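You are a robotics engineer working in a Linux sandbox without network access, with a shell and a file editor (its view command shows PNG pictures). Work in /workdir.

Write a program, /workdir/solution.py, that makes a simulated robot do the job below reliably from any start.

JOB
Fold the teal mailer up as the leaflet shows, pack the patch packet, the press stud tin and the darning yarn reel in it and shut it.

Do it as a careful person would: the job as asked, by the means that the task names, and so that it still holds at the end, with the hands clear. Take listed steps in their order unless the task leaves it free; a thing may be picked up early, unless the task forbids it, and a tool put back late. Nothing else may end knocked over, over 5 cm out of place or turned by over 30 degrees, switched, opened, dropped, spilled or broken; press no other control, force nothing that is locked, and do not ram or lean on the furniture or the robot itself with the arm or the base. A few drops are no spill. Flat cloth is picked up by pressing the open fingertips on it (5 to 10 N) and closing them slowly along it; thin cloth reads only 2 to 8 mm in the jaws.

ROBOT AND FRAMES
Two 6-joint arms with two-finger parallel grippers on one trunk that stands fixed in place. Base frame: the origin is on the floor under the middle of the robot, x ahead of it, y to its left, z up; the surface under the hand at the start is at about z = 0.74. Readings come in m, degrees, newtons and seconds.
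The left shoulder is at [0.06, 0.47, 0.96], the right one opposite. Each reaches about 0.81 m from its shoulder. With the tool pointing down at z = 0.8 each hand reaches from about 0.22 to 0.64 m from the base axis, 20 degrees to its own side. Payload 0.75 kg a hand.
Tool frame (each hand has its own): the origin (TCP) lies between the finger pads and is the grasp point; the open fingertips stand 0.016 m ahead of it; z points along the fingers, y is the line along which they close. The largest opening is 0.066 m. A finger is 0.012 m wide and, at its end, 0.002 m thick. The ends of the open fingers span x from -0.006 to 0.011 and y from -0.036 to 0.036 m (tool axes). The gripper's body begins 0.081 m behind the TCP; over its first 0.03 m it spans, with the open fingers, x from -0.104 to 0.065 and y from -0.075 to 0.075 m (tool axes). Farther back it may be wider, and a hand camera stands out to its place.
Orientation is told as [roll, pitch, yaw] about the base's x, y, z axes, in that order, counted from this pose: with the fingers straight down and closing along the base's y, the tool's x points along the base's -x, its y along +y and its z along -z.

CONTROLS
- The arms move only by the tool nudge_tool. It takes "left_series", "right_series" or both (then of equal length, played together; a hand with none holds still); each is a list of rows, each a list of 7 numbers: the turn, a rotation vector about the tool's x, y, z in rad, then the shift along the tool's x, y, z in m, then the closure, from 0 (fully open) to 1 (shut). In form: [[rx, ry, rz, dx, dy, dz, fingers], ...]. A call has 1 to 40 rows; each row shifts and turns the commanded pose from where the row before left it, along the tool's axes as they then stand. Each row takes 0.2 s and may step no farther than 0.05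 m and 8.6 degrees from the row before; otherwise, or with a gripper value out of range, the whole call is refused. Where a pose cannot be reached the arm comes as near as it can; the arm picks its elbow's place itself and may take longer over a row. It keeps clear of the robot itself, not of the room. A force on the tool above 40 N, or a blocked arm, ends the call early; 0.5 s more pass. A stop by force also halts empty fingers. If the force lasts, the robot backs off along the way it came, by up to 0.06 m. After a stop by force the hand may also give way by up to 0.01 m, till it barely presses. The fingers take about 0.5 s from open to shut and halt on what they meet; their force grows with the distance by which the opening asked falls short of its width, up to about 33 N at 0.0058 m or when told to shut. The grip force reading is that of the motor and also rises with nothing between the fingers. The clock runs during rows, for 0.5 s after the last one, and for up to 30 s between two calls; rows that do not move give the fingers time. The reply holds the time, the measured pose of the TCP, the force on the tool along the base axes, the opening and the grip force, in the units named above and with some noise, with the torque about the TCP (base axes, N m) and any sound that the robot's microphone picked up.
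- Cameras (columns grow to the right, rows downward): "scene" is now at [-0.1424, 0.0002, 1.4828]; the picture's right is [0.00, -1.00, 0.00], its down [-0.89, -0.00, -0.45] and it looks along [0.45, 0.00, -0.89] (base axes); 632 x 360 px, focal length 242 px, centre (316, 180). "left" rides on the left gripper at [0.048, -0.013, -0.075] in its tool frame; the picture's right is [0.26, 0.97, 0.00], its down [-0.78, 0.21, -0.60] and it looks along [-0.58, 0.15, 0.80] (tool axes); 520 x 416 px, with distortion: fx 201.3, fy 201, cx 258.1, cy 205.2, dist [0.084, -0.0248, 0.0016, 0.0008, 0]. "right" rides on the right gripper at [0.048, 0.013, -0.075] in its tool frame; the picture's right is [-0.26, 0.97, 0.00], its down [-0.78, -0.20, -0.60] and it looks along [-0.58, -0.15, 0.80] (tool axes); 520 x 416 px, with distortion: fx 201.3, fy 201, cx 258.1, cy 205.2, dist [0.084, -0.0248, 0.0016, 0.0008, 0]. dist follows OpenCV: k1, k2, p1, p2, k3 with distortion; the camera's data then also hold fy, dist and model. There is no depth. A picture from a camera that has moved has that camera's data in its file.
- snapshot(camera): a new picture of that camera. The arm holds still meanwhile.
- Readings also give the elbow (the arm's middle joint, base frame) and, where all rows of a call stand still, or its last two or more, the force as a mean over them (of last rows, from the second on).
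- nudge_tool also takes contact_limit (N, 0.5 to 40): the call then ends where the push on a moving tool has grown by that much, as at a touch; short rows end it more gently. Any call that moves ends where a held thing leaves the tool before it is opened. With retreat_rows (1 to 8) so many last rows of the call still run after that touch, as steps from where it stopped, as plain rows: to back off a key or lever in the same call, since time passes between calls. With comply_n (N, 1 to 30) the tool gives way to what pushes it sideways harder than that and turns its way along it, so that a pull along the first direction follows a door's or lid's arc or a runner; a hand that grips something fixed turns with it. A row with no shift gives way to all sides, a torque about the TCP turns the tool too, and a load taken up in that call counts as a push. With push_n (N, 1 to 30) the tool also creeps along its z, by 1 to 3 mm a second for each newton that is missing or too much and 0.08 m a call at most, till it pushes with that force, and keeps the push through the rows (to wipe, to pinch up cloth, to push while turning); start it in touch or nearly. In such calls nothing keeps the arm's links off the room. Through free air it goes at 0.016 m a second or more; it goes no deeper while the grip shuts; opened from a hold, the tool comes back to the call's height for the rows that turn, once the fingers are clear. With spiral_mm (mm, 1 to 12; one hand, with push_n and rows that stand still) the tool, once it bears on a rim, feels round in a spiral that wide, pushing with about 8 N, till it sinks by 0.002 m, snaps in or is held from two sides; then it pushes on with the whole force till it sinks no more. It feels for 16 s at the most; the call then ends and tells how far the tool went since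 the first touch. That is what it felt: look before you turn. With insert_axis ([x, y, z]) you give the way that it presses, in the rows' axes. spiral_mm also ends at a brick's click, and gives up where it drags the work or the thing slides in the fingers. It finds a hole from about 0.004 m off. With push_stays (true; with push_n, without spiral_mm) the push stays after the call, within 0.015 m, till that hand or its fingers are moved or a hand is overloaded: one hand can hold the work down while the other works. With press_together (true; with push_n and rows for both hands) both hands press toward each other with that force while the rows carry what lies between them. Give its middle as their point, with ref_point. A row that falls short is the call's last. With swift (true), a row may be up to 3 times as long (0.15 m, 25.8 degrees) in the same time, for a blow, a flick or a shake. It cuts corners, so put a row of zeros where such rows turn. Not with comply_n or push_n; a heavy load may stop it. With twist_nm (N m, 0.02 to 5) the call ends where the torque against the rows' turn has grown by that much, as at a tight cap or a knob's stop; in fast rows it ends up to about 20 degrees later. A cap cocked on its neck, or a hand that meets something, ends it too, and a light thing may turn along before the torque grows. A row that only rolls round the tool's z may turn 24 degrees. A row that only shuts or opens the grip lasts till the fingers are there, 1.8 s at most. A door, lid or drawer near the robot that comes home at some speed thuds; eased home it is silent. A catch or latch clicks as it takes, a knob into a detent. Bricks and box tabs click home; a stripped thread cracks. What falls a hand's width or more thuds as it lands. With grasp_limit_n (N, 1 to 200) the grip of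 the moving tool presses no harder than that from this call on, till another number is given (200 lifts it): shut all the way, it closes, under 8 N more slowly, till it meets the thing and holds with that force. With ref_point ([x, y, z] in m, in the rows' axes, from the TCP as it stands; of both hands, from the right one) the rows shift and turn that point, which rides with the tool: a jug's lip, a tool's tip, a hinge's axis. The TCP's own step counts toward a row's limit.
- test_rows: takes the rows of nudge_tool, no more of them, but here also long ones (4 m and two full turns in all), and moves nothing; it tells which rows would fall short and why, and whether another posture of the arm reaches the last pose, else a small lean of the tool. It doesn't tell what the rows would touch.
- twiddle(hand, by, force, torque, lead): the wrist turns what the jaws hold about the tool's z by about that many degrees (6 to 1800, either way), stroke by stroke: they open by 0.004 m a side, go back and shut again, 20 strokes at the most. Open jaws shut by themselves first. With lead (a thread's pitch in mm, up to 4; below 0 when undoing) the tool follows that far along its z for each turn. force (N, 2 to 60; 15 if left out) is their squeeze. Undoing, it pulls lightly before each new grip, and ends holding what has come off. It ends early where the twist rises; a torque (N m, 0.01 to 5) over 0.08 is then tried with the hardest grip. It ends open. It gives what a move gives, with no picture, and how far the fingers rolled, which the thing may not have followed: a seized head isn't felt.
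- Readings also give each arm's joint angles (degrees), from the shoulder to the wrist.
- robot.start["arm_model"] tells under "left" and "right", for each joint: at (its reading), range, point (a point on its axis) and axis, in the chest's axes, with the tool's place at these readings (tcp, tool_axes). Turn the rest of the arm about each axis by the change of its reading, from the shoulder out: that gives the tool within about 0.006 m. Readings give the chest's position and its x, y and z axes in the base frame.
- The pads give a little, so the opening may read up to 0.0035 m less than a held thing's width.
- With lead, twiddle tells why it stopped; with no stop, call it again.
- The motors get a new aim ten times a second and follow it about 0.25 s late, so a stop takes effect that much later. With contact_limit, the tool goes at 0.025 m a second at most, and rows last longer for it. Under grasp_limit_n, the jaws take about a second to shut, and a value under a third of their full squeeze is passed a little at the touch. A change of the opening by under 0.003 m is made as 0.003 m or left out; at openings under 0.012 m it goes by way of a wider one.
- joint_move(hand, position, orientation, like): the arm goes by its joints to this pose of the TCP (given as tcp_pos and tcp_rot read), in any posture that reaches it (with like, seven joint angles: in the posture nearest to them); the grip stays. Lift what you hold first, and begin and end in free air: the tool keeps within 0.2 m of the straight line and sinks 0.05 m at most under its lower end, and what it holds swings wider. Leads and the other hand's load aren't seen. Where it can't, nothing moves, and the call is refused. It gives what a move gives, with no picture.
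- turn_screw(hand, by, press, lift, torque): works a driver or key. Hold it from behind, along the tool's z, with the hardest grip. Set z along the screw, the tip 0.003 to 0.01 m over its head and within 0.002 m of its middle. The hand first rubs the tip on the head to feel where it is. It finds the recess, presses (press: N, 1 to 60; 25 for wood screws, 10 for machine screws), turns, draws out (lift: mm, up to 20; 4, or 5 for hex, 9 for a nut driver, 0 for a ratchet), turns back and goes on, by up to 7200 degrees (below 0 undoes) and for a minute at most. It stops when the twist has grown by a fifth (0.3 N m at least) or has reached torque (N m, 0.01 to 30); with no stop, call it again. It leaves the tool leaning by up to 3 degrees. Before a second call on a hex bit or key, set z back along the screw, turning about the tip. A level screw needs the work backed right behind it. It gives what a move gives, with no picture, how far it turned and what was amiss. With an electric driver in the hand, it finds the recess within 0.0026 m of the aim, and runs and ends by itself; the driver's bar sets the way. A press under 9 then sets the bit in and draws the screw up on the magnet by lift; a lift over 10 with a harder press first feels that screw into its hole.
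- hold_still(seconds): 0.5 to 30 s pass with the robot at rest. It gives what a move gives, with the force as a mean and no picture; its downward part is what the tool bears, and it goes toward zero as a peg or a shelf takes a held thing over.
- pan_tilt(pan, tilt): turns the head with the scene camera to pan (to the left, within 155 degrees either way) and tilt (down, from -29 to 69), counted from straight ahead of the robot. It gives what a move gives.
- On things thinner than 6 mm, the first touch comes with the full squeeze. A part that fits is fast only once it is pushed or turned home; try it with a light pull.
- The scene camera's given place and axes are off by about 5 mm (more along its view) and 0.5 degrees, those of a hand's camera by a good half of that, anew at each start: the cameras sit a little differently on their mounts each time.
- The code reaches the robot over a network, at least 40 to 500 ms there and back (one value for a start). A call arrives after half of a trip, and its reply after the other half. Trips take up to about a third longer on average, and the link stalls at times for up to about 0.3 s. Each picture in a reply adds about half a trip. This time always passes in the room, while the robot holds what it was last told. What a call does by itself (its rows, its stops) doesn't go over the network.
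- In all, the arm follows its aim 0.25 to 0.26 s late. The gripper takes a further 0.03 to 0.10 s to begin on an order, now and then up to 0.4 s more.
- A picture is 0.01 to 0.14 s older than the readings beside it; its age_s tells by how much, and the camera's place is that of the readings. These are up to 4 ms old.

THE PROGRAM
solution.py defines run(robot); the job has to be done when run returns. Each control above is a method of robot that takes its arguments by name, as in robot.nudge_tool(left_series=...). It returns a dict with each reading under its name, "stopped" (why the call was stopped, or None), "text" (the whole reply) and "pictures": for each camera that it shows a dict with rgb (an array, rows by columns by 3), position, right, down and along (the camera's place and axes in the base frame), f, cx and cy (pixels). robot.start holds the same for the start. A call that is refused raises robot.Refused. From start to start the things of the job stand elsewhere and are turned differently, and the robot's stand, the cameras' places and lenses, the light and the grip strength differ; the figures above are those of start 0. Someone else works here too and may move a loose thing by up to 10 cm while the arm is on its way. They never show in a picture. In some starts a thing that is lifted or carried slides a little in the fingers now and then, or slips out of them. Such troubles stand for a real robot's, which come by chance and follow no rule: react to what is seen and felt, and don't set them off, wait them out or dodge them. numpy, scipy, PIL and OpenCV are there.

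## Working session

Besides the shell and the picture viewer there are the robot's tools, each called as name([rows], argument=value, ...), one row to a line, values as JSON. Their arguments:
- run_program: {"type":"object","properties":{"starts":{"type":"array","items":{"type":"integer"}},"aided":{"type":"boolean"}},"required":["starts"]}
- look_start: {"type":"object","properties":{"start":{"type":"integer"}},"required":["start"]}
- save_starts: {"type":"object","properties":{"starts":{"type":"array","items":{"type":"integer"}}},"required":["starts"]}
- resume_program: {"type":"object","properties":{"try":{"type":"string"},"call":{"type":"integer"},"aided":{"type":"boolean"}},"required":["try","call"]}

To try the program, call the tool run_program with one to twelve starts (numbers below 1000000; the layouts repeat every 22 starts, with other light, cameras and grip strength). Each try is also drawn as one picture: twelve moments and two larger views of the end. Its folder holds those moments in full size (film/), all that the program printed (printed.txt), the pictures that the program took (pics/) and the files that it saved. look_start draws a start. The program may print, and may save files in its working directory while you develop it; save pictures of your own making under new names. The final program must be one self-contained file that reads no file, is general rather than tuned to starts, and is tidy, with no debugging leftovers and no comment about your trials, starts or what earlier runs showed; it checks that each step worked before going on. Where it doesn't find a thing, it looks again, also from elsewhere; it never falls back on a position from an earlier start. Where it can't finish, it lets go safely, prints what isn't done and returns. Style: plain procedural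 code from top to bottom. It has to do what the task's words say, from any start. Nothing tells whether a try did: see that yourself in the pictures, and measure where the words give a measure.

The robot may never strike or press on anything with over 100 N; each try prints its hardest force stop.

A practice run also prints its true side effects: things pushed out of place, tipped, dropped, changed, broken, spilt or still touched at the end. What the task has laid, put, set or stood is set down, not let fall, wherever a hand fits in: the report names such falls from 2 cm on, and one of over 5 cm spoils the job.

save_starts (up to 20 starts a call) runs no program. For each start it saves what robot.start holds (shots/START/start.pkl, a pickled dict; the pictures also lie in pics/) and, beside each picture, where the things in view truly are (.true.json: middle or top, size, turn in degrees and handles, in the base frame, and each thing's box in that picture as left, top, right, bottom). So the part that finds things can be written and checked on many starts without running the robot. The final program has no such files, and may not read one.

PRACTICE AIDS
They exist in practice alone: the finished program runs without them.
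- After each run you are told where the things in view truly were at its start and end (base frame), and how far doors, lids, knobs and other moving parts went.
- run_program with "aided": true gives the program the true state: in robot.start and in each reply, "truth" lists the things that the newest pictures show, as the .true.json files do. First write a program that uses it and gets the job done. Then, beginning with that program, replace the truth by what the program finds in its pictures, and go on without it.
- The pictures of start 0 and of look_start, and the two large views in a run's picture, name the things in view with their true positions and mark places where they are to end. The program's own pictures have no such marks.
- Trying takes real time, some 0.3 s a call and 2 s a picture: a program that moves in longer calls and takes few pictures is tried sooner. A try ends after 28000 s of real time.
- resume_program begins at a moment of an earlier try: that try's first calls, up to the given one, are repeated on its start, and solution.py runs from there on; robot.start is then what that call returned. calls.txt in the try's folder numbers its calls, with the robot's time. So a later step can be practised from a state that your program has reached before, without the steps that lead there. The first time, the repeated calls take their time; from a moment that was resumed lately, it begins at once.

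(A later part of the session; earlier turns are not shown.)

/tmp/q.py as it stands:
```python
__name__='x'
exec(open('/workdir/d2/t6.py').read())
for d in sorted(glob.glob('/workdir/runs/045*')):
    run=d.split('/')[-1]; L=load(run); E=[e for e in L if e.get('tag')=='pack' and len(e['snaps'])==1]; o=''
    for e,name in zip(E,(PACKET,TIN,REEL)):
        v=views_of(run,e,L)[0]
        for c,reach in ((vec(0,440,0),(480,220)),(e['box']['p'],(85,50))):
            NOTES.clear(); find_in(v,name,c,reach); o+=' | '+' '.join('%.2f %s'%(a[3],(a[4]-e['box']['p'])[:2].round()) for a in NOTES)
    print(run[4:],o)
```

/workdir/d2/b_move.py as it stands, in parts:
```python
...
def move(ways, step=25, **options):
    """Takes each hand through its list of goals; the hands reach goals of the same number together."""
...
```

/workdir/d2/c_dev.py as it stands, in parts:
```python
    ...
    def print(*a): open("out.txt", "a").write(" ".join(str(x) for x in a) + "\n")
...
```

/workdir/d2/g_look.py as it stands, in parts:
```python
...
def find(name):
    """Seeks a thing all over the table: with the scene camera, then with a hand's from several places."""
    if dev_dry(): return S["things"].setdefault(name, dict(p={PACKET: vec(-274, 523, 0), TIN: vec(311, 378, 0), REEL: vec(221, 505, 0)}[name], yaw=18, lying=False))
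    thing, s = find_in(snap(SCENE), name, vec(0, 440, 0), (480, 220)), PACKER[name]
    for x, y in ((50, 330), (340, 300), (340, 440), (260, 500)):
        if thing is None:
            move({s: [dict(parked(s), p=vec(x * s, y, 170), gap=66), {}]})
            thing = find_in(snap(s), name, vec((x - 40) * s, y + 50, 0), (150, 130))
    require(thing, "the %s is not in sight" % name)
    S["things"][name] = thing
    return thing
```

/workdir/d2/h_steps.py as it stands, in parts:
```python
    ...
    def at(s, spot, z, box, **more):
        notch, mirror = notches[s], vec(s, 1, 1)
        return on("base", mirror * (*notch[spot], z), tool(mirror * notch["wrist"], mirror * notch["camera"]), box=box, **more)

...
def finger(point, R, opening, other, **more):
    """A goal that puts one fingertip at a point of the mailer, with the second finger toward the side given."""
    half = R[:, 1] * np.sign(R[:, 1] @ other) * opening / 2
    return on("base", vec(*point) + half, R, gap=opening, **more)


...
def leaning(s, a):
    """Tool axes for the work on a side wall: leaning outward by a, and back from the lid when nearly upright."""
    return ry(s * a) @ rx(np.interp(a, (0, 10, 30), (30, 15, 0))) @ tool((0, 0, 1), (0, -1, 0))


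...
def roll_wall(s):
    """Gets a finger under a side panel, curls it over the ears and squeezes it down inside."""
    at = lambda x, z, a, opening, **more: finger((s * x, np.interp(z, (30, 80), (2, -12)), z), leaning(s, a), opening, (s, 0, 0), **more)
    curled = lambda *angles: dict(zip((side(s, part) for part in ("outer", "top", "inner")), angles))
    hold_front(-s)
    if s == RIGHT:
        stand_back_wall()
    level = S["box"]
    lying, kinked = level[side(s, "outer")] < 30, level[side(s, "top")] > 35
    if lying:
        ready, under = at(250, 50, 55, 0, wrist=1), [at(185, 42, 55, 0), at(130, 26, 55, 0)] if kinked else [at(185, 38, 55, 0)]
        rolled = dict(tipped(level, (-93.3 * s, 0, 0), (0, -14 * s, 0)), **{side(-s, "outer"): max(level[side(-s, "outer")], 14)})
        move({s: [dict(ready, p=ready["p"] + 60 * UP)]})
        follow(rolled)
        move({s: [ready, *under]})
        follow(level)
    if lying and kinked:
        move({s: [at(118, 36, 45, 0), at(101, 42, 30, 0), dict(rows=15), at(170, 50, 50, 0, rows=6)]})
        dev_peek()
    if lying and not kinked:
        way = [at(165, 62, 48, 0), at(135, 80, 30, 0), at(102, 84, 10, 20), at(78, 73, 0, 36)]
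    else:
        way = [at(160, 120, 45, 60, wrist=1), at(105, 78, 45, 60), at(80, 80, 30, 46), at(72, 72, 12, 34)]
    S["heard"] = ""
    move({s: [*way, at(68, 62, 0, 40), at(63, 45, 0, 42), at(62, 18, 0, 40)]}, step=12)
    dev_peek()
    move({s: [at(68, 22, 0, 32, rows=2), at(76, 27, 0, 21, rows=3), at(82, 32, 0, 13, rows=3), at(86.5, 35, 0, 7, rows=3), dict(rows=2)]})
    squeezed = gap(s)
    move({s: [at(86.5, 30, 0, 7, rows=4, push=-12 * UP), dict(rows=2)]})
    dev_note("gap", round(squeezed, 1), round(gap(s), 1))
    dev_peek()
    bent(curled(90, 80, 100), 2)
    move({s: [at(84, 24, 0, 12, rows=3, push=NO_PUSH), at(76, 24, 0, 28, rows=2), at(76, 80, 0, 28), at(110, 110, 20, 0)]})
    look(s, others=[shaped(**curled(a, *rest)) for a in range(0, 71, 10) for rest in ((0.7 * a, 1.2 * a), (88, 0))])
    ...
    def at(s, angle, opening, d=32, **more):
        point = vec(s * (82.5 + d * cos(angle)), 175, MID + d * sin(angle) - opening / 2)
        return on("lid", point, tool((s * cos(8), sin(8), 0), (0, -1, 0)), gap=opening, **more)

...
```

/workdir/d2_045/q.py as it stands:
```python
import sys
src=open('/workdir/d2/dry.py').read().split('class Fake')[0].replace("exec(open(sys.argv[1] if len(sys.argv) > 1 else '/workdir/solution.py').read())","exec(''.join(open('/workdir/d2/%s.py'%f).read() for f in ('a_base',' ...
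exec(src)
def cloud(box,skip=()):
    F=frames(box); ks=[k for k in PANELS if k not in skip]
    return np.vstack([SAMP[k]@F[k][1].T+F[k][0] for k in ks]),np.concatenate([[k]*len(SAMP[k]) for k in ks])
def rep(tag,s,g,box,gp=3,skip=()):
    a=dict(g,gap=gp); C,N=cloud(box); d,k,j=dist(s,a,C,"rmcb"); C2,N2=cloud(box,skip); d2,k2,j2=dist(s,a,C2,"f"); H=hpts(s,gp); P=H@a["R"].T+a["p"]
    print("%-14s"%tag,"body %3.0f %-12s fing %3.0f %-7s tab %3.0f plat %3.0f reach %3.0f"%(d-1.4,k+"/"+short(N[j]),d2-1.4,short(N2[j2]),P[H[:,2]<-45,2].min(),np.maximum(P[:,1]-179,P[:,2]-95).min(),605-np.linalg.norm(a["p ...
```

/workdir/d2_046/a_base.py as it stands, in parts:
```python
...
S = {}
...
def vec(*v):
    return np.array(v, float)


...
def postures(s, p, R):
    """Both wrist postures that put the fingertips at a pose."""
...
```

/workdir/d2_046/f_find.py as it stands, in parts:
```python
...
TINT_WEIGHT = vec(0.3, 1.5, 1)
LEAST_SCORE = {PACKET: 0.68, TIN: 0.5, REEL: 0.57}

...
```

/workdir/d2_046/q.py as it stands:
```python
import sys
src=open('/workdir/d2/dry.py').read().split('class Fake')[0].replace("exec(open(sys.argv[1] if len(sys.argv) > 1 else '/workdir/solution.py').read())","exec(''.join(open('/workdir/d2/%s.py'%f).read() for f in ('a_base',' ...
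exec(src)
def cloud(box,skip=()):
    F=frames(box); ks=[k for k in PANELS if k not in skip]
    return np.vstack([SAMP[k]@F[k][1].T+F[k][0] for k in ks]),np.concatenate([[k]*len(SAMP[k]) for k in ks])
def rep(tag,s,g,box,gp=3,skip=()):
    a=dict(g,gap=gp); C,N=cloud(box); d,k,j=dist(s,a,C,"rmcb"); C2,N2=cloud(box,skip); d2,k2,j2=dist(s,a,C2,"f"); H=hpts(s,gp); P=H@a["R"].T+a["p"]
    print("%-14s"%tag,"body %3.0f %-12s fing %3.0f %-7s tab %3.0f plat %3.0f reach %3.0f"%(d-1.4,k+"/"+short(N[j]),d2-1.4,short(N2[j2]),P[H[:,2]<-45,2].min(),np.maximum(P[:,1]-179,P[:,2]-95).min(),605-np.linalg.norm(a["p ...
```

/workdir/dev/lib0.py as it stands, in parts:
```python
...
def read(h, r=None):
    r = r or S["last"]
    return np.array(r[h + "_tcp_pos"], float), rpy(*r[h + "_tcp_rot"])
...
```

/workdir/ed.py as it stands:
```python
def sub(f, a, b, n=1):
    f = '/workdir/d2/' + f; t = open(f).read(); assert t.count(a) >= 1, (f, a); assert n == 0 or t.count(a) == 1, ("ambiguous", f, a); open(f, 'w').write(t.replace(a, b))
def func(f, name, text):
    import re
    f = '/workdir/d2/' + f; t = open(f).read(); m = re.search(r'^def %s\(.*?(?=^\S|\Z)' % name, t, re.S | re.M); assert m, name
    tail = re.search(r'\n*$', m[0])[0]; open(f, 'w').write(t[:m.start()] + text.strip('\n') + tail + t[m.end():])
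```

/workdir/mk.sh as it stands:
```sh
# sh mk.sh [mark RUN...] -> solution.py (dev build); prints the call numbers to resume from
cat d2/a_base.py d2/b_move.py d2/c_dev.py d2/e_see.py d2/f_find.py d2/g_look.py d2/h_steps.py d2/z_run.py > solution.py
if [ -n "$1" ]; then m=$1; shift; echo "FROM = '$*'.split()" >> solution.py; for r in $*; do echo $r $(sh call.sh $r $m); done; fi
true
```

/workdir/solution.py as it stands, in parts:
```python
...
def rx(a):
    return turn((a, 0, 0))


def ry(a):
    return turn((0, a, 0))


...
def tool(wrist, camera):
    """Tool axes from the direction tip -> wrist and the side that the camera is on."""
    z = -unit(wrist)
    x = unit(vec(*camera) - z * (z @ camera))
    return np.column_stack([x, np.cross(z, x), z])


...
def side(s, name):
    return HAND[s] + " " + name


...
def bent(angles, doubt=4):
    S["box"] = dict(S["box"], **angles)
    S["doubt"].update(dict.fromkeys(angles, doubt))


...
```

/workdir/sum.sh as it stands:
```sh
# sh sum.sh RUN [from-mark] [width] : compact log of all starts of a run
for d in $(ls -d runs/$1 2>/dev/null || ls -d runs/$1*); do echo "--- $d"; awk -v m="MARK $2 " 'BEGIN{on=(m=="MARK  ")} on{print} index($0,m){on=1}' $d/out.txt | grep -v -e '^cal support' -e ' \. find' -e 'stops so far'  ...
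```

```bash
cd /workdir && python3 - <<'E'
exec(open('ed.py').read())
sub('h_steps.py', '''        way = [at(165, 62, 48, 0), at(135, 80, 30, 0), at(102, 84, 10, 20), at(78, 73, 0, 36)]
    else:
        way = [at(160, 120, 45, 60, wrist=1), at(105, 78, 45, 60), at(80, 80, 30, 46), at(72, 72, 12, 34)]
    S["heard"] = ""
    move({s: [*way, at(68, 62, 0, 40), at(63, 45, 0, 42), at(62, 18, 0, 40)]}, step=12)
''', '''        way = [at(165, 62, 48, 0), at(135, 80, 30, 0), at(102, 84, 10, 20), at(78, 73, 0, 36), at(68, 62, 0, 40), at(63, 45, 0, 42)]
    else:
        way = [at(160, 120, 45, 60, wrist=1), at(105, 78, 45, 60), at(72, 76, 32, 48), at(57, 66, 20, 40), at(56, 52, 10, 40), at(58, 36, 0, 38)]
    S["heard"] = ""
    move({s: [*way, at(62, 18, 0, 40)]}, step=12)
''')
sub('f_find.py', 'REEL: 0.57}', 'REEL: 0.52}')
sub('g_look.py', '''    for x, y in ((50, 330), (340, 300), (340, 440), (260, 500)):
''', '''    for x, y in ((50, 330), (20, 400), (340, 300), (340, 440), (260, 500)):
''')
E
cat d2/dry.py | head -100; grep -h "click" runs/047_start{16,18,19}/out.txt
```

```text
# dry run: python3 d2/dry.py  (runs solution.py on a perfect fake robot, prints clearances per move)
import sys, functools, pickle
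from scipy.spatial import ConvexHull
dry = True
exec(open(sys.argv[1] if len(sys.argv) > 1 else '/workdir/solution.py').read())
def boxpts(x, y, z): return [(a, b, c) for a in x for b in y for c in z]
def hulls(s, gap):
    g = gap / 2; H = {}
    for t, k in ((1, "f+"), (-1, "f-")):
        H[k] = boxpts((-6, 6), (t * g, t * (g + 2)), (16,)) + boxpts((-22, 24), (t * g, t * (g + 19)), (-47,)) + boxpts((-22, 28), (t * g, t * (g + 23)), (-58,)) + boxpts((-22, 20), (t * g, t * (g + 23)), (-81,))
    H["rail"] = boxpts((-24, 20), (-75, 75), (-81, -111)); H["motor"] = boxpts((-28, 28), (-32, 32), (-111, -222)); y = 15 * s
    H["cam"] = boxpts((42, 65), (y - 12, y + 12), (-73, -97)) + boxpts((20,), (y - 5, y + 5), (-90, -98))
    H["bump"] = [(x, y, z) for y in (-21, 21) for x, z in ((-63, -114), (-102, -96), (-111, -117), (-73, -140), (-30, -114), (-30, -135))]
    return {k: np.array(v, float) - [0, 0, 16] for k, v in H.items()}
def _samp(P, d=7):
    P = np.array(P, float); out = []
    for a, b in zip(P, np.roll(P, -1, 0)):
        k = max(1, int(np.linalg.norm(b - a) / 4)); out += [a + (b - a) * i / k for i in range(k)]
    out += [(x, y) for x in np.arange(P[:, 0].min() + 2, P[:, 0].max(), d) for y in np.arange(P[:, 1].min() + 2, P[:, 1].max(), d) if cv2.pointPolygonTest(P.astype(np.float32), (x, y), False) > 0]
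    return np.c_[np.array(out), np.full(len(out), 1.4)]
SAMP = {k: _samp(v[3]) for k, v in PANELS.items()}
@functools.lru_cache(None)
def planes(s, gap): return {k: np.unique(ConvexHull(v).equations.round(4), axis=0) for k, v in hulls(s, gap).items()}
@functools.lru_cache(None)
def hpts(s, gap):
    o = []
    for v in hulls(s, gap).values():
        for t in ConvexHull(v).simplices:
            a, b, c = v[t]; o += [a, b, c] + [x * u + y * (1 - u) for u in (.25, .5, .75) for x, y in ((a, b), (b, c), (a, c))]
    return np.unique(np.array(o).round(1), axis=0)
def dist(s, aim, P, parts):
    Q = (P - aim["p"]) @ aim["R"]; best = (999, "", 0)
    for k, E in planes(s, max(3, round(aim["gap"]))).items():
        if k[0] not in parts: continue
        d = (Q @ E[:, :3].T + E[:, 3]).max(1); i = d.argmin()
        if d[i] < best[0]: best = (d[i], k, i)
    return best
FRAMES = []
def dev_check(tracks, shapes):
    n = max(len(t) for t in tracks.values()); W = {}; qs = dict(S["joints"])
    def note(k, v, what=""):
        if k not in W or v < W[k][0]: W[k] = (v, what)
    for i in range(n):
        box = shapes[i] if shapes else S.get("box") or flat_box(0, 350); F = frames(box)
        C = np.vstack([SAMP[k] @ F[k][1].T + F[k][0] for k in PANELS]); N = np.concatenate([[k] * len(SAMP[k]) for k in PANELS])
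        aims = {s: tracks[s][min(i, len(tracks[s]) - 1)] if s in tracks else S["aim"][s] for s in HAND}
        pts = {s: hpts(s, max(3, round(a["gap"]))) @ a["R"].T + a["p"] for s, a in aims.items()}
        FRAMES.append((box, aims))
        if shapes: note("boxz", C[:, 2].min() - 1.4, short(N[C[:, 2].argmin()]))
        note("hands", min(dist(LEFT, aims[LEFT], pts[RIGHT], "frmcb")[0], dist(RIGHT, aims[RIGHT], pts[LEFT], "frmcb")[0]), "@%d" % i)
        for s in tracks:
            h = HAND[s][0].upper(); a = aims[s]; P = pts[s]; body = hpts(s, max(3, round(a["gap"])))[:, 2] < -45
            d, k, j = dist(s, a, C, "rmcb"); note(h + "body", d - 1.4, "%s/%s@%d" % (k, short(N[j]), i))
            m = N != (S["hold"][s][0] if s in S["hold"] else "")
            d, k, j = dist(s, a, C[m], "f"); note(h + "fing", d - 1.4, "%s@%d" % (short(N[m][j]), i))
            note(h + "table", P[body, 2].min()); note(h + "plat", np.maximum(P[:, 1] - 179, P[:, 2] - 95).min())
            q = ik(s, a["p"], a["R"], qs[s]); note(h + "jump", 25 - abs(q - qs[s]).max(), "@%d" % i); qs[s] = q
            mg = np.minimum(JOINT_HIGH - q, q - JOINT_LOW); note(h + "joint", mg.min(), "q%d=%d@%d" % (mg.argmin(), q[mg.argmin()], i)); note(h + "q4", abs(q[4]))
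            note(h + "reach", 605 - np.linalg.norm(a["p"] - WRIST * a["R"][:, 2] - shoulder(s)))
    lim = dict(boxz=-1, hands=25, body=18, fing=4, table=25, plat=20, jump=3, joint=8, q4=12, reach=25)
    import inspect; fr = [f for f in inspect.stack() if f.function not in ("dev_check", "move", "follow", "<module>")][0]
    bad = " ".join("%s=%.0f%s" % (k, v, "(" + w + ")" if w else "") for k, (v, w) in W.items() if v < lim[k if k in lim else k[1:]])
    if bad: print("  f%d-%d %s:%d" % (len(FRAMES) - n, len(FRAMES) - 1, fr.function, fr.lineno), bad)
class Fake:
    class Refused(Exception): pass
    def __init__(self):
        self.start = pickle.load(open('/workdir/shots/6/start.pkl', 'rb')); self.r = dict(self.start)
    def nudge_tool(self, left_series=None, right_series=None, **kw):
        self.r = dict(self.r, t=self.r["t"] + 0.2 * len(left_series or right_series) + 0.8, stopped=None, text="click click")
        for s in HAND:
            q = S["joints"][s]; p, R = fk(s, q); h = HAND[s]
            self.r[h + "_tcp_pos"] = TO_TABLE.T @ (p - TIP * R[:, 2] + TABLE_Z * UP) / 1000
            self.r[h + "_tcp_rot"] = Rotation.from_matrix(TO_TABLE.T @ R @ np.diag([-1., 1, -1])).as_euler("xyz", degrees=True)
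            self.r[h + "_joint angles"] = np.insert(q, 2, 0); self.r[h + "_finger_gap"] = max(S["aim"][s]["gap"], S["widths"].get(s, 2.2)) / 1000
        return self.r
    def joint_move(self, **kw): return self.r
    def pan_tilt(self, **kw): return self.r
    def hold_still(self, seconds): return self.r
def draw(idx, name='/workdir/v/a.png'):
    rows = []
    for i in idx:
        box, aims = FRAMES[i]; F = frames(box); row = []
        for V in (np.array([[1, 0, 0], [0, -1, 0]]), np.array([[1, 0, 0], [0, 0, -1]]), np.array([[0, 1, 0], [0, 0, -1]])):
            im = np.full((300, 480, 3), 255, np.uint8); f = lambda P: (((P - [0, 375, 0]) @ V.T) * 0.8 + [240, 170 if V[1, 1] else 290]).astype(np.int32)
            for k, v in PANELS.items(): cv2.polylines(im, [f(np.c_[v[3], np.full(len(v[3]), 1.4)] @ F[k][1].T + F[k][0])], True, (120, 120, 0))
            for s, a in aims.items():
                for P in hulls(s, a["gap"]).values(): cv2.polylines(im, [cv2.convexHull(f(P @ a["R"].T + a["p"]))], True, (0, 0, 200) if s > 0 else (200, 0, 0))
            cv2.putText(im, str(i), (3, 15), 0, 0.5, (0, 0, 0)); row.append(im)
        rows.append(np.hstack(row))
    cv2.imwrite(name, np.vstack(rows))
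import os
def calibrate():
    for s in HAND: take_over(s)
    S["box"] = flat_box(*eval(os.environ.get("B", "20,360,15"))); move({s: [dict(parked(s), gap=66)] for s in HAND})
STEPS[0] = ("cal", calibrate, (), [])
run(Fake())
pickle.dump(FRAMES, open('/workdir/dev/frames.pkl', 'wb'))
if len(sys.argv) > 2: draw([int(a) for a in sys.argv[2:]])
   >> heard: click, click
   . click 2
   >> heard: click, click
   . click 2
   >> heard: click, click
   . click 2
   >> heard: click, click
   . click 2
   >> heard: click, click
   . click 2
   >> heard: click, click
   . click 2
```

```bash
cd /workdir && python3 - <<'E'
exec(open('ed.py').read())
sub('g_look.py', '(20, 400), ', '(20, 360), ')
E
sh mk.sh && cp solution.py /tmp/s.py && cat >> /tmp/s.py <<'E'
_r = roll_wall
def roll_wall(s):
    bent({side(s,"outer"):51, side(s,"top"):45, side(s,"inner"):62}); _r(s)
E
python3 d2/dry.py /tmp/s.py | grep -e "_r:" -e roll_wall -e Trouble; echo; python3 d2/dry.py | grep roll_wall; sh mk.sh trouble 047_start3
```

```text
  f459-489 roll_wall:1244 hands=13(@28) Rbody=0(bump/tuck@25) Rfing=-8(Rinner@29)
  f490-502 roll_wall:1246 hands=22(@4) Rfing=-9(Rinner@1)
  f503-508 roll_wall:1248 Rfing=-10(Rinner@3)
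  f509-521 roll_wall:1252 hands=23(@6) Rfing=-1(Rbe@0)
  f581-611 roll_wall:1244 hands=13(@28) Lbody=0(bump/tuck@25) Lfing=-9(Linner@30)
  f612-624 roll_wall:1246 hands=22(@4) Lfing=-9(Linner@10)
  f625-630 roll_wall:1248 Lfing=-10(Linner@3)
  f631-643 roll_wall:1252 hands=23(@6) Lfing=-1(Lbe@0)

  f484-503 roll_wall:1244 hands=18(@16) Rfing=1(front@19)
  f504-516 roll_wall:1246 hands=22(@4) Rfing=-2(Rfe@10)
  f517-522 roll_wall:1248 Rfing=-2(Rbe@3)
  f523-535 roll_wall:1252 hands=23(@6) Rfing=-1(Rbe@0)
  f608-610 roll_wall:1233 Rfing=-0(Rinner@1)
  f617-619 roll_wall:1235 Rfing=-0(Rinner@2)
  f620-639 roll_wall:1244 hands=18(@16) Lfing=1(front@19)
  f640-652 roll_wall:1246 hands=22(@4) Lfing=-2(Lfe@10)
  f653-658 roll_wall:1248 Lfing=-2(Lbe@3)
  f659-671 roll_wall:1252 hands=23(@6) Lfing=-1(Lbe@0)
047_start3 306
```

```bash
cd /workdir && python3 - <<'E'
exec(open('ed.py').read())
func('h_steps.py','leaning','''def leaning(s, a, back=None):
    """Tool axes for the work on a side wall: leaning outward by a, and back from the lid when nearly upright."""
    return ry(s * a) @ rx(back or np.interp(a, (0, 10, 30), (30, 15, 0))) @ tool((0, 0, 1), (0, -1, 0))
''')
sub('h_steps.py','''    at = lambda x, z, a, opening, **more: finger((s * x, np.interp(z, (30, 80), (2, -12)), z), leaning(s, a), opening, (s, 0, 0), **more)
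''','''    def at(x, z, a, opening, back=None, **more):
        return finger((s * x, np.interp(z, (30, 80), (2, -12)), z), leaning(s, a, back), opening, (s, 0, 0), **more)

''')
sub('h_steps.py','''at(105, 78, 45, 60), at(72, 76, 32, 48), at(57, 66, 20, 40), at(56, 52, 10, 40), at(58, 36, 0, 38)]''','''at(105, 78, 45, 60), at(72, 76, 32, 48, 15), at(57, 66, 20, 40, 26),
               at(56, 52, 10, 40, 30), at(58, 36, 0, 38)]''')
E
sh mk.sh && cp solution.py /tmp/s.py && cat >> /tmp/s.py <<'E'
_r = roll_wall
def roll_wall(s):
    bent({side(s,"outer"):51, side(s,"top"):45, side(s,"inner"):62}); _r(s)
E
python3 d2/dry.py /tmp/s.py | grep -e "_r:" -e roll_wall -e Trouble; sh mk.sh trouble 047_start3
```

```text
  f459-489 roll_wall:1247 hands=13(@28) Rfing=-8(Rinner@29) Rjump=-17(@23) Rq4=8
  f490-502 roll_wall:1249 hands=22(@4) Rfing=-9(Rinner@1)
  f503-508 roll_wall:1251 Rfing=-10(Rinner@3)
  f509-521 roll_wall:1255 hands=23(@6) Rfing=-1(Rbe@0)
  f581-611 roll_wall:1247 hands=13(@28) Lfing=-9(Linner@30) Ljump=-17(@23) Lq4=8
  f612-624 roll_wall:1249 hands=22(@4) Lfing=-9(Linner@10)
  f625-630 roll_wall:1251 Lfing=-10(Linner@3)
  f631-643 roll_wall:1255 hands=23(@6) Lfing=-1(Lbe@0)
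047_start3 306
```

```bash
cd /workdir && cat d2/a_base.py > /tmp/q.py && cat >> /tmp/q.py <<'E'
print('   ',*['%4d'%b for b in range(0,41,5)])
for a in range(0,46,5):
    print('%3d'%a,*['%4d'%postures(1,vec(77,372,55),ry(a)@rx(b)@tool((0,0,1),(0,-1,0)))[0][4] for b in range(0,41,5)])
E
python3 /tmp/q.py
```

```text
       0    5   10   15   20   25   30   35   40
  0   61   56   52   48   45   43   42   42   43
  5   55   50   45   42   38   36   36   36   38
 10   49   44   39   35   31   30   29   31   33
 15   44   38   33   28   24   23   23   25   29
 20   39   33   27   21   17   16   17   21   26
 25   35   28   22   15   10    9   12   18   25
 30   32   25   18   11    4    3   10   18   25
 35   31   24   17   11    6    7   13   20   27
 40   32   26   20   15   13   14   18   24   30
 45   34   29   24   21   20   22   25   29   35
```

```bash
cd /workdir && python3 - <<'E'
exec(open('ed.py').read())
sub('h_steps.py','''at(72, 76, 32, 48, 15), at(57, 66, 20, 40, 26),
               at(56, 52, 10, 40, 30), at(58, 36, 0, 38)]''','''at(74, 76, 32, 48), at(58, 68, 25, 42, 5), at(56, 58, 15, 41, 18),
               at(56, 50, 10, 40, 30), at(58, 36, 0, 38)]''')
E
sh mk.sh && cp solution.py /tmp/s.py && cat >> /tmp/s.py <<'E'
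_r = roll_wall
def roll_wall(s):
    bent({side(s,"outer"):51, side(s,"top"):45, side(s,"inner"):62}); _r(s)
E
python3 d2/dry.py /tmp/s.py | grep -e "_r:" -e roll_wall -e Trouble; sh mk.sh trouble 047_start3
```

```text
  f459-491 roll_wall:1247 hands=13(@30) Rbody=11(bump/tuck@26) Rfing=-8(Rinner@31)
  f492-504 roll_wall:1249 hands=22(@4) Rfing=-9(Rinner@1)
  f505-510 roll_wall:1251 Rfing=-10(Rinner@3)
  f511-523 roll_wall:1255 hands=23(@6) Rfing=-1(Rbe@0)
  f583-615 roll_wall:1247 hands=13(@30) Lbody=11(bump/tuck@26) Lfing=-9(Linner@32)
  f616-628 roll_wall:1249 hands=22(@4) Lfing=-9(Linner@10)
  f629-634 roll_wall:1251 Lfing=-10(Linner@3)
  f635-647 roll_wall:1255 hands=23(@6) Lfing=-1(Lbe@0)
047_start3 306
```

resume_program(try="047_start3", call=306, aided=true)

```text
start 3: the program ran to its end; ended at 718 s after 133 calls; force stops 8, the hardest at 40 N; side effects: none; picture: runs/048_start3/film.png
truly, at the start (base frame, m): teal mailer middle [0.329, -0.014, 0.741], turned -96.0 degrees; patch packet middle [0.472, 0.223, 0.749], turned -27.0 degrees; teal mailer inside top [0.333, -0.014, 0.743], turned -96.0 degrees; press stud tin middle [0.417, -0.222, 0.75], turned -58.0 degrees; darning yarn reel middle [0.59, -0.176, 0.755], turned -101.0 degrees; teal mailer left wall top middle [0.346, 0.14, 0.741], turned to 0.0 degrees (shut 90.0, open 0.0); teal mailer left outer wall middle [0.343, 0.108, 0.741], turned to -0.0 degrees (shut 90.0, open 0.0); teal mailer left inner wall middle [0.35, 0.172, 0.741], turned to 0.0 degrees (shut 90.0, open 0.0); teal mailer left front ear middle [0.261, 0.108, 0.741], turned to -0.0 degrees (shut 90.0, open 0.0); teal mailer left back ear middle [0.423, 0.09, 0.741], turned to 0.0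 degrees (shut 90.0, open 0.0); teal mailer front wall middle [0.247, -0.004, 0.741], turned to -0.0 degrees (shut 90.0, open 0.0); teal mailer right wall top middle [0.312, -0.168, 0.741], turned to 0.0 degrees (shut 90.0, open 0.0); teal mailer right outer wall middle [0.316, -0.135, 0.741], turned to -0.0 degrees (shut 90.0, open 0.0); teal mailer right inner wall middle [0.309, -0.199, 0.741], turned to 0.0 degrees (shut 90.0, open 0.0); teal mailer back wall middle [0.412, -0.023, 0.741], turned to -0.0 degrees (shut 90.0, open 0.0); teal mailer left lid wing middle [0.505, 0.071, 0.741], turned to 0.0 degrees (shut 90.0, open 0.0)
truly, at the end (base frame, m): teal mailer middle [0.383, -0.022, 0.741], turned -91.0 degrees; patch packet middle [0.464, 0.321, 0.749], turned -27.0 degrees; teal mailer inside top [0.387, -0.022, 0.743], turned -91.0 degrees; press stud tin middle [0.412, -0.304, 0.75], turned -58.0 degrees; darning yarn reel middle [0.59, -0.176, 0.755], turned -101.0 degrees; teal mailer right lid wing middle [0.428, -0.126, 0.852], turned to 0.0 degrees (shut 90.0, open 0.0); teal mailer right wall top middle [0.381, -0.112, 0.8], turned to 88.8 degrees (shut 90.0, open 0.0); teal mailer left lid wing middle [0.432, 0.08, 0.852], turned to -0.5 degrees (shut 90.0, open 0.0); teal mailer left wall top middle [0.385, 0.091, 0.798], turned to 58.8 degrees (shut 90.0, open 0.0); teal mailer left inner wall middle [0.384, 0.066, 0.818], turned to 16.8 degrees (shut 90.0, open 0.0); teal mailer right outer wall middle [0.381, -0.116, 0.771], turned to 89.5 degrees (shut 90.0, open 0.0); teal mailer right inner wall middle [0.381, -0.109, 0.771], turned to 90.5 degrees (shut 90.0, open 0.0); teal mailer tuck flap middle [0.417, -0.023, 0.928], turned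 to 0.0 degrees (shut 90.0, open 0.0); teal mailer left outer wall middle [0.385, 0.082, 0.769], turned to 67.8 degrees (shut 90.0, open 0.0); teal mailer lid middle [0.43, -0.023, 0.851], turned to 11.0 degrees (shut 90.0, open 0.0); teal mailer left back ear middle [0.416, 0.067, 0.77], turned to 89.7 degrees (shut 90.0, open 0.0)
truly, parts that move: teal mailer left wall top turns from 90 (shut) to 0 (open) degrees: 0 at the start, 0 to 83.2 on the way, 58.8 at the end; teal mailer left outer wall turns from 90 (shut) to 0 (open) degrees: -0 at the start, -1.2 to 90.5 on the way, 67.8 at the end; teal mailer left inner wall turns from 90 (shut) to 0 (open) degrees: 0 at the start, 0 to 31 on the way, 16.8 at the end; teal mailer left front ear turns from 90 (shut) to 0 (open) degrees: -0 at the start, -1.3 to 163.9 on the way, 94.3 at the end; teal mailer left back ear turns from 90 (shut) to 0 (open) degrees: 0 at the start, -16.1 to 156.5 on the way, 89.7 at the end; teal mailer front wall turns from 90 (shut) to 0 (open) degrees: -0 at the start, -5.8 to 90.7 on the way, 89.7 at the end; teal mailer right wall top turns from 90 (shut) to 0 (open) degrees: 0 at the start, 0 to 88.9 on the way, 88.8 at the end; teal mailer right outer wall turns from 90 (shut) to 0 (open) degrees: -0 at the start, -1.2 to 90.1 on the way, 89.5 at the end
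```

```bash
cd /workdir && sh sum.sh 048_start3 "" 230 | head -60
```

```text
--- runs/048_start3
resumed 047_start3 trouble 0.4
#0 look_afresh t533 p [-2 385.6 0.6] r [-0.4 0 1.5] front=89 back=83 lid=12 Lfe=93 Rfe=92 Lbe=90 Rbe=87 Router=51 Rtop=52? Rinner=62 ERR [-0.4 0.8 -0.4] [0.4 0.1 0.1] Rfe+4 Rbe+8 Rinner-4 n 342
#1 look_afresh t533 p [-2 385.6 0.6] r [-0.4 0 1.5] front=89 back=83 lid=12 Lfe=93 Rfe=92 Lbe=90? Rbe=87? Router=51 Rtop=52? Rinner=62 ERR [-0.3 0.9 -0.4] [0.5 0.2 0.2] Rfe+4 Rinner-4 n 348
#2 look_afresh t533 p [-1.9 385.7 0.6] r [-0.4 0 1.5] front=89 back=83 lid=12 Lfe=93 Rfe=92 Lbe=90? Rbe=87? Router=51 Rtop=52? Rinner=62 ERR [-0.4 0.9 -0.4] [0.4 0.2 0.2] Rfe+4 Rinner-4 n 344
#3 hold_front t540 p [-4.4 384.4 2.5] r [-2.3 0 0.9] front=87 back=82 lid=12 Lfe=93 Rfe=92 Lbe=90? Rbe=87? Router=51 Rtop=52? Rinner=62 ERR [-0.2 3 -2.2] [2 0.4 0.4] Rfe+4 Rinner-4 n 243
#4 (stand_back_wall) t547 p [-3.5 384 2.1] r [-1.8 -0.1 0.7] front=88 back=91 lid=12 Lfe=93 Rfe=92 Lbe=90? Rbe=87? Router=51 Rtop=45 Rinner=62 | L dp [1 3 1] dr [-1 0 0] err [-2 6 2] F [-5 -4 6]
#5 stand_back_wall t550 p [-3.3 383.9 2.1] r [-1.9 0 0.7] front=88 back=83 lid=12 Lfe=93 Rfe=92 Lbe=90? Rbe=87? Router=51? Rtop=45 Rinner=62 ERR [0.1 2.3 -1.9] [1.7 0.4 0.4] Rfe+4 Rtop+7 Rinner-4 n 239
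#6 (roll_wall) t558 p [-4.1 384.4 1.5] r [-1.2 0.1 1.3] front=88 back=83 lid=12 Lfe=93 Rfe=91 Lbe=90? Rbe=87? Router=88 Rtop=64 Rinner=91 | L dp [0 3 1] dr [-1 0 0] err [-3 6 1] F [-2 -1 3]
 gap 8.8 8.8
#7 (roll_wall) t564 p [-3.2 383.3 1.1] r [0.1 0.6 0.4] front=89 back=83 lid=12 Lfe=91 Rfe=90 Lbe=90? Rbe=87? Router=90 Rtop=76 Rinner=104 | L dp [0 3 1] dr [-2 0 0] err [-3 6 -1] F [-1 -1 2]
#8 roll_wall t568 p [-2.9 383.2 1.1] r [0 0.4 0.4] front=90 back=83 lid=12 Lfe=91 Rfe=90 Lbe=90 Rbe=87? Router=90 Rtop=76 Rinner=103 ERR [-0.6 1 -0.9] [-0.2 0.1 0.3] Lfe+4 Rfe+6 Rtop+4 Rinner-3 n 299
 >> heard: click, click
#9 (lock_wall) t573 p [-3.1 382.9 1 ] r [0.2 0.6 0.6] front=90 back=85 lid=12 Lfe=91 Rfe=90 Lbe=90 Rbe=87? Router=90 Rtop=85 Rinner=95 | L dp [0 1 2] dr [-1 0 0] err [-2 6 -1] F [1 0 1]
 click 2
#10 lock_wall t575 p [-3 383.1 1 ] r [0.1 0.5 0.6] front=90 back=88 lid=12 Lfe=91 Lbe=90 ERR [-0.8 0.5 -0.6] [-0.1 0 0.1] Lfe+4 n 302
== MARK rwall t 575.3
#11 pinch<hold_front t580 p [-2.3 383 0.8] r [-0.7 -0.2 0.8] front=90 back=88 lid=12 Lfe=91 Lbe=90 ERR [0 1.1 -0.6] [0.5 0.2 0.2] Lfe+4 n 231
#12 pinch<hold_front t585 p [-3.3 383.4 0.6] r [-0.4 0.1 1.1] front=90 back=88 lid=12 Lfe=91 Lbe=89 ERR [-0.5 0.7 -0.5] [0.5 0 0 ] Lfe+4 n 188
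#13 hold_front t593 p [0.6 378.2 1.1] r [-0.6 0.3 -0.5] front=90 back=88 lid=12 Lfe=88 Lbe=89 ERR [-0.1 0.9 -1 ] [0.2 0 0.2] Lfe+7 n 215
 >> stopped in row 14 (left hand): the force on the tool passed its limit at 40 N (the readings are from after the stop); the commanded pose is now the measured one
Trouble: a move was cut short
#14 (attempt) t606 p [12 390.8 0.3] r [0.1 0.1 -6.2] front=90 back=88 lid=12? Lfe=88 Lbe=89 Louter=38 Linner=24 | R dp [0 1 0] dr [-1 -3 0] err [5 9 -1] F [1 0 0]
== MARK trouble t 606.5
#15 look_afresh t616 p [8.3 388.1 0.7] r [-0.1 0.2 -3 ] front=91 back=88 lid=11 Lfe=88 Lbe=89 Louter=26 Linner=24? ERR [0.9 0.5 -0.5] [0 -0.1 -0.2] Lfe+7 Louter-26 n 261
#16 look_afresh t616 p [8 388.2 0.7] r [0 0.2 -2.9] front=91 back=88 lid=11 Lfe=88 Lbe=89 Louter=26 Linner=24? ERR [1.6 0.3 -0.6] [-0.1 -0.3 -0.3] Lfe+7 Louter+14 n 275
#17 look_afresh t616 p [8.1 388.1 0.7] r [-0.1 0.2 -2.9] front=91 back=88 lid=11 Lfe=88 Lbe=89 Louter=26 Linner=24? ERR [0.5 0.2 -0.5] [0 0 0.2] Lfe+7 n 343
#18 hold_front t623 p [-0.6 379 1.8] r [-1.1 0.2 -0.9] front=90 back=88 lid=11 Lfe=88 Lbe=89 Louter=26 Linner=24? ERR [0.4 1.8 -1.6] [0.8 -0.1 0 ] Lfe+7 n 209
 >> stopped in row 13 (left hand): the force on the tool passed its limit at 40 N (the readings are from after the stop); the commanded pose is now the measured one
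Trouble: a move was cut short
#19 (attempt) t635 p [16.8 398.6 1 ] r [-0.1 0.6 -6 ] front=90 back=88 lid=11? Lfe=88 Lbe=89 Louter=40 Ltop=39 Linner=20 | R dp [0 2 0] dr [0 -2 -1] err [12 17 -2] F [0 2 0]
== MARK trouble t 635.8
#20 look_afresh t645 p [16.3 398.8 1.8] r [0.1 0.9 -5.1] front=90 back=88 lid=11 Lfe=88 Lbe=89 Louter=26 Ltop=39? Linner=20? ERR [0.8 0.5 -1.5] [0 -0.3 -0.3] Lfe+7 n 287
#21 look_afresh t645 p [16.3 398.8 1.8] r [0.1 0.9 -5.1] front=90 back=88 lid=11 Lfe=88 Lbe=89 Louter=26 Ltop=39? Linner=20? ERR [0.8 0.5 -1.5] [0 -0.3 -0.3] Lfe+7 n 296
#22 look_afresh t645 p [16.2 398.8 1.8] r [0.1 1 -5.1] front=90 back=88 lid=11 Lfe=88 Lbe=89 Louter=26 Ltop=39? Linner=20? ERR [0.9 0.5 -1.5] [0 -0.3 -0.3] Lfe+7 n 296
#23 hold_front t652 p [0.4 379.6 1.7] r [-1 0.3 -0.7] front=90 back=88 lid=11 Lfe=88 Lbe=89 Louter=26 Ltop=39? Linner=20? ERR [0.3 1.7 -1.5] [0.6 -0.1 0 ] Lfe+7 n 209
 >> stopped in row 20 (left hand): the force on the tool passed its limit at 40 N (the readings are from after the stop); the commanded pose is now the measured one
Trouble: a move was cut short
#24 (attempt) t666 p [29.4 408.7 0.1] r [0.1 0 -8.7] front=90 back=88 lid=11 Lfe=101 Lbe=89? Louter=64 Ltop=39? Linner=29 | R dp [-1 2 0] dr [-1 -3 0] err [20 25 -2] F [-1 3 1]
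== MARK trouble t 666.3
#25 look_afresh t677 p [27.2 407.3 0.2] r [0.1 0 -6.7] front=90 back=88 lid=11 Lfe=94 Lbe=90 Louter=35 Ltop=39? Linner=29? ERR [-0.4 0.4 -0.1] [0 0.1 -0.1] n 271
#26 look_afresh t677 p [27.2 407.3 0.2] r [0.1 0 -6.7] front=90 back=88 lid=11 Lfe=94 Lbe=90 Louter=35 Ltop=39? Linner=29? ERR [-0.1 0.3 -0.1] [-0.1 0.1 -0.1] n 279
#27 look_afresh t677 p [27.2 407.3 0.2] r [0.1 0 -6.7] front=90 back=88 lid=11 Lfe=94 Lbe=90 Louter=35 Ltop=39? Linner=29? ERR [0 0.3 -0.1] [-0.1 0.1 -0.1] n 277
#28 hold_front t684 p [0.2 380 1.7] r [-0.4 0.7 -0.8] front=90 back=88 lid=11 Lfe=94 Lbe=90 Louter=35 Ltop=39? Linner=29? ERR [0.9 1.4 -1.5] [0.2 -0.3 -0.2] n 164
 >> stopped in row 36 (left hand): the force on the tool passed its limit at 40 N (the readings are from after the stop); the commanded pose is now the measured one
Trouble: a move was cut short
#29 (attempt) t693 p [7 387.3 0 ] r [0.4 -0.1 -3.7] front=90 back=87 lid=11 Lfe=94 Lbe=94 Louter=35? Ltop=74 Linner=19 | R dp [0 1 1] dr [-2 -2 0] err [4 8 -1] F [-2 3 1]
== MARK trouble t 693.7
Not done: roll and lock the left wall; pack the patch packet; pack the press stud tin; pack the darning yarn reel; crease the lid's wings; fold in the lid's wings; crease the tuck flap; shut the lid
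```

```bash
cd /workdir && sh mk.sh && python3 d2/fake.py | tail -3; cp -r d2 d2_048
```

```text
   . find darning yarn reel 1 0.5 [203. 496.   0.] 23 True
== MARK shut t 544.4000000000007
The mailer is folded, packed and shut.
```

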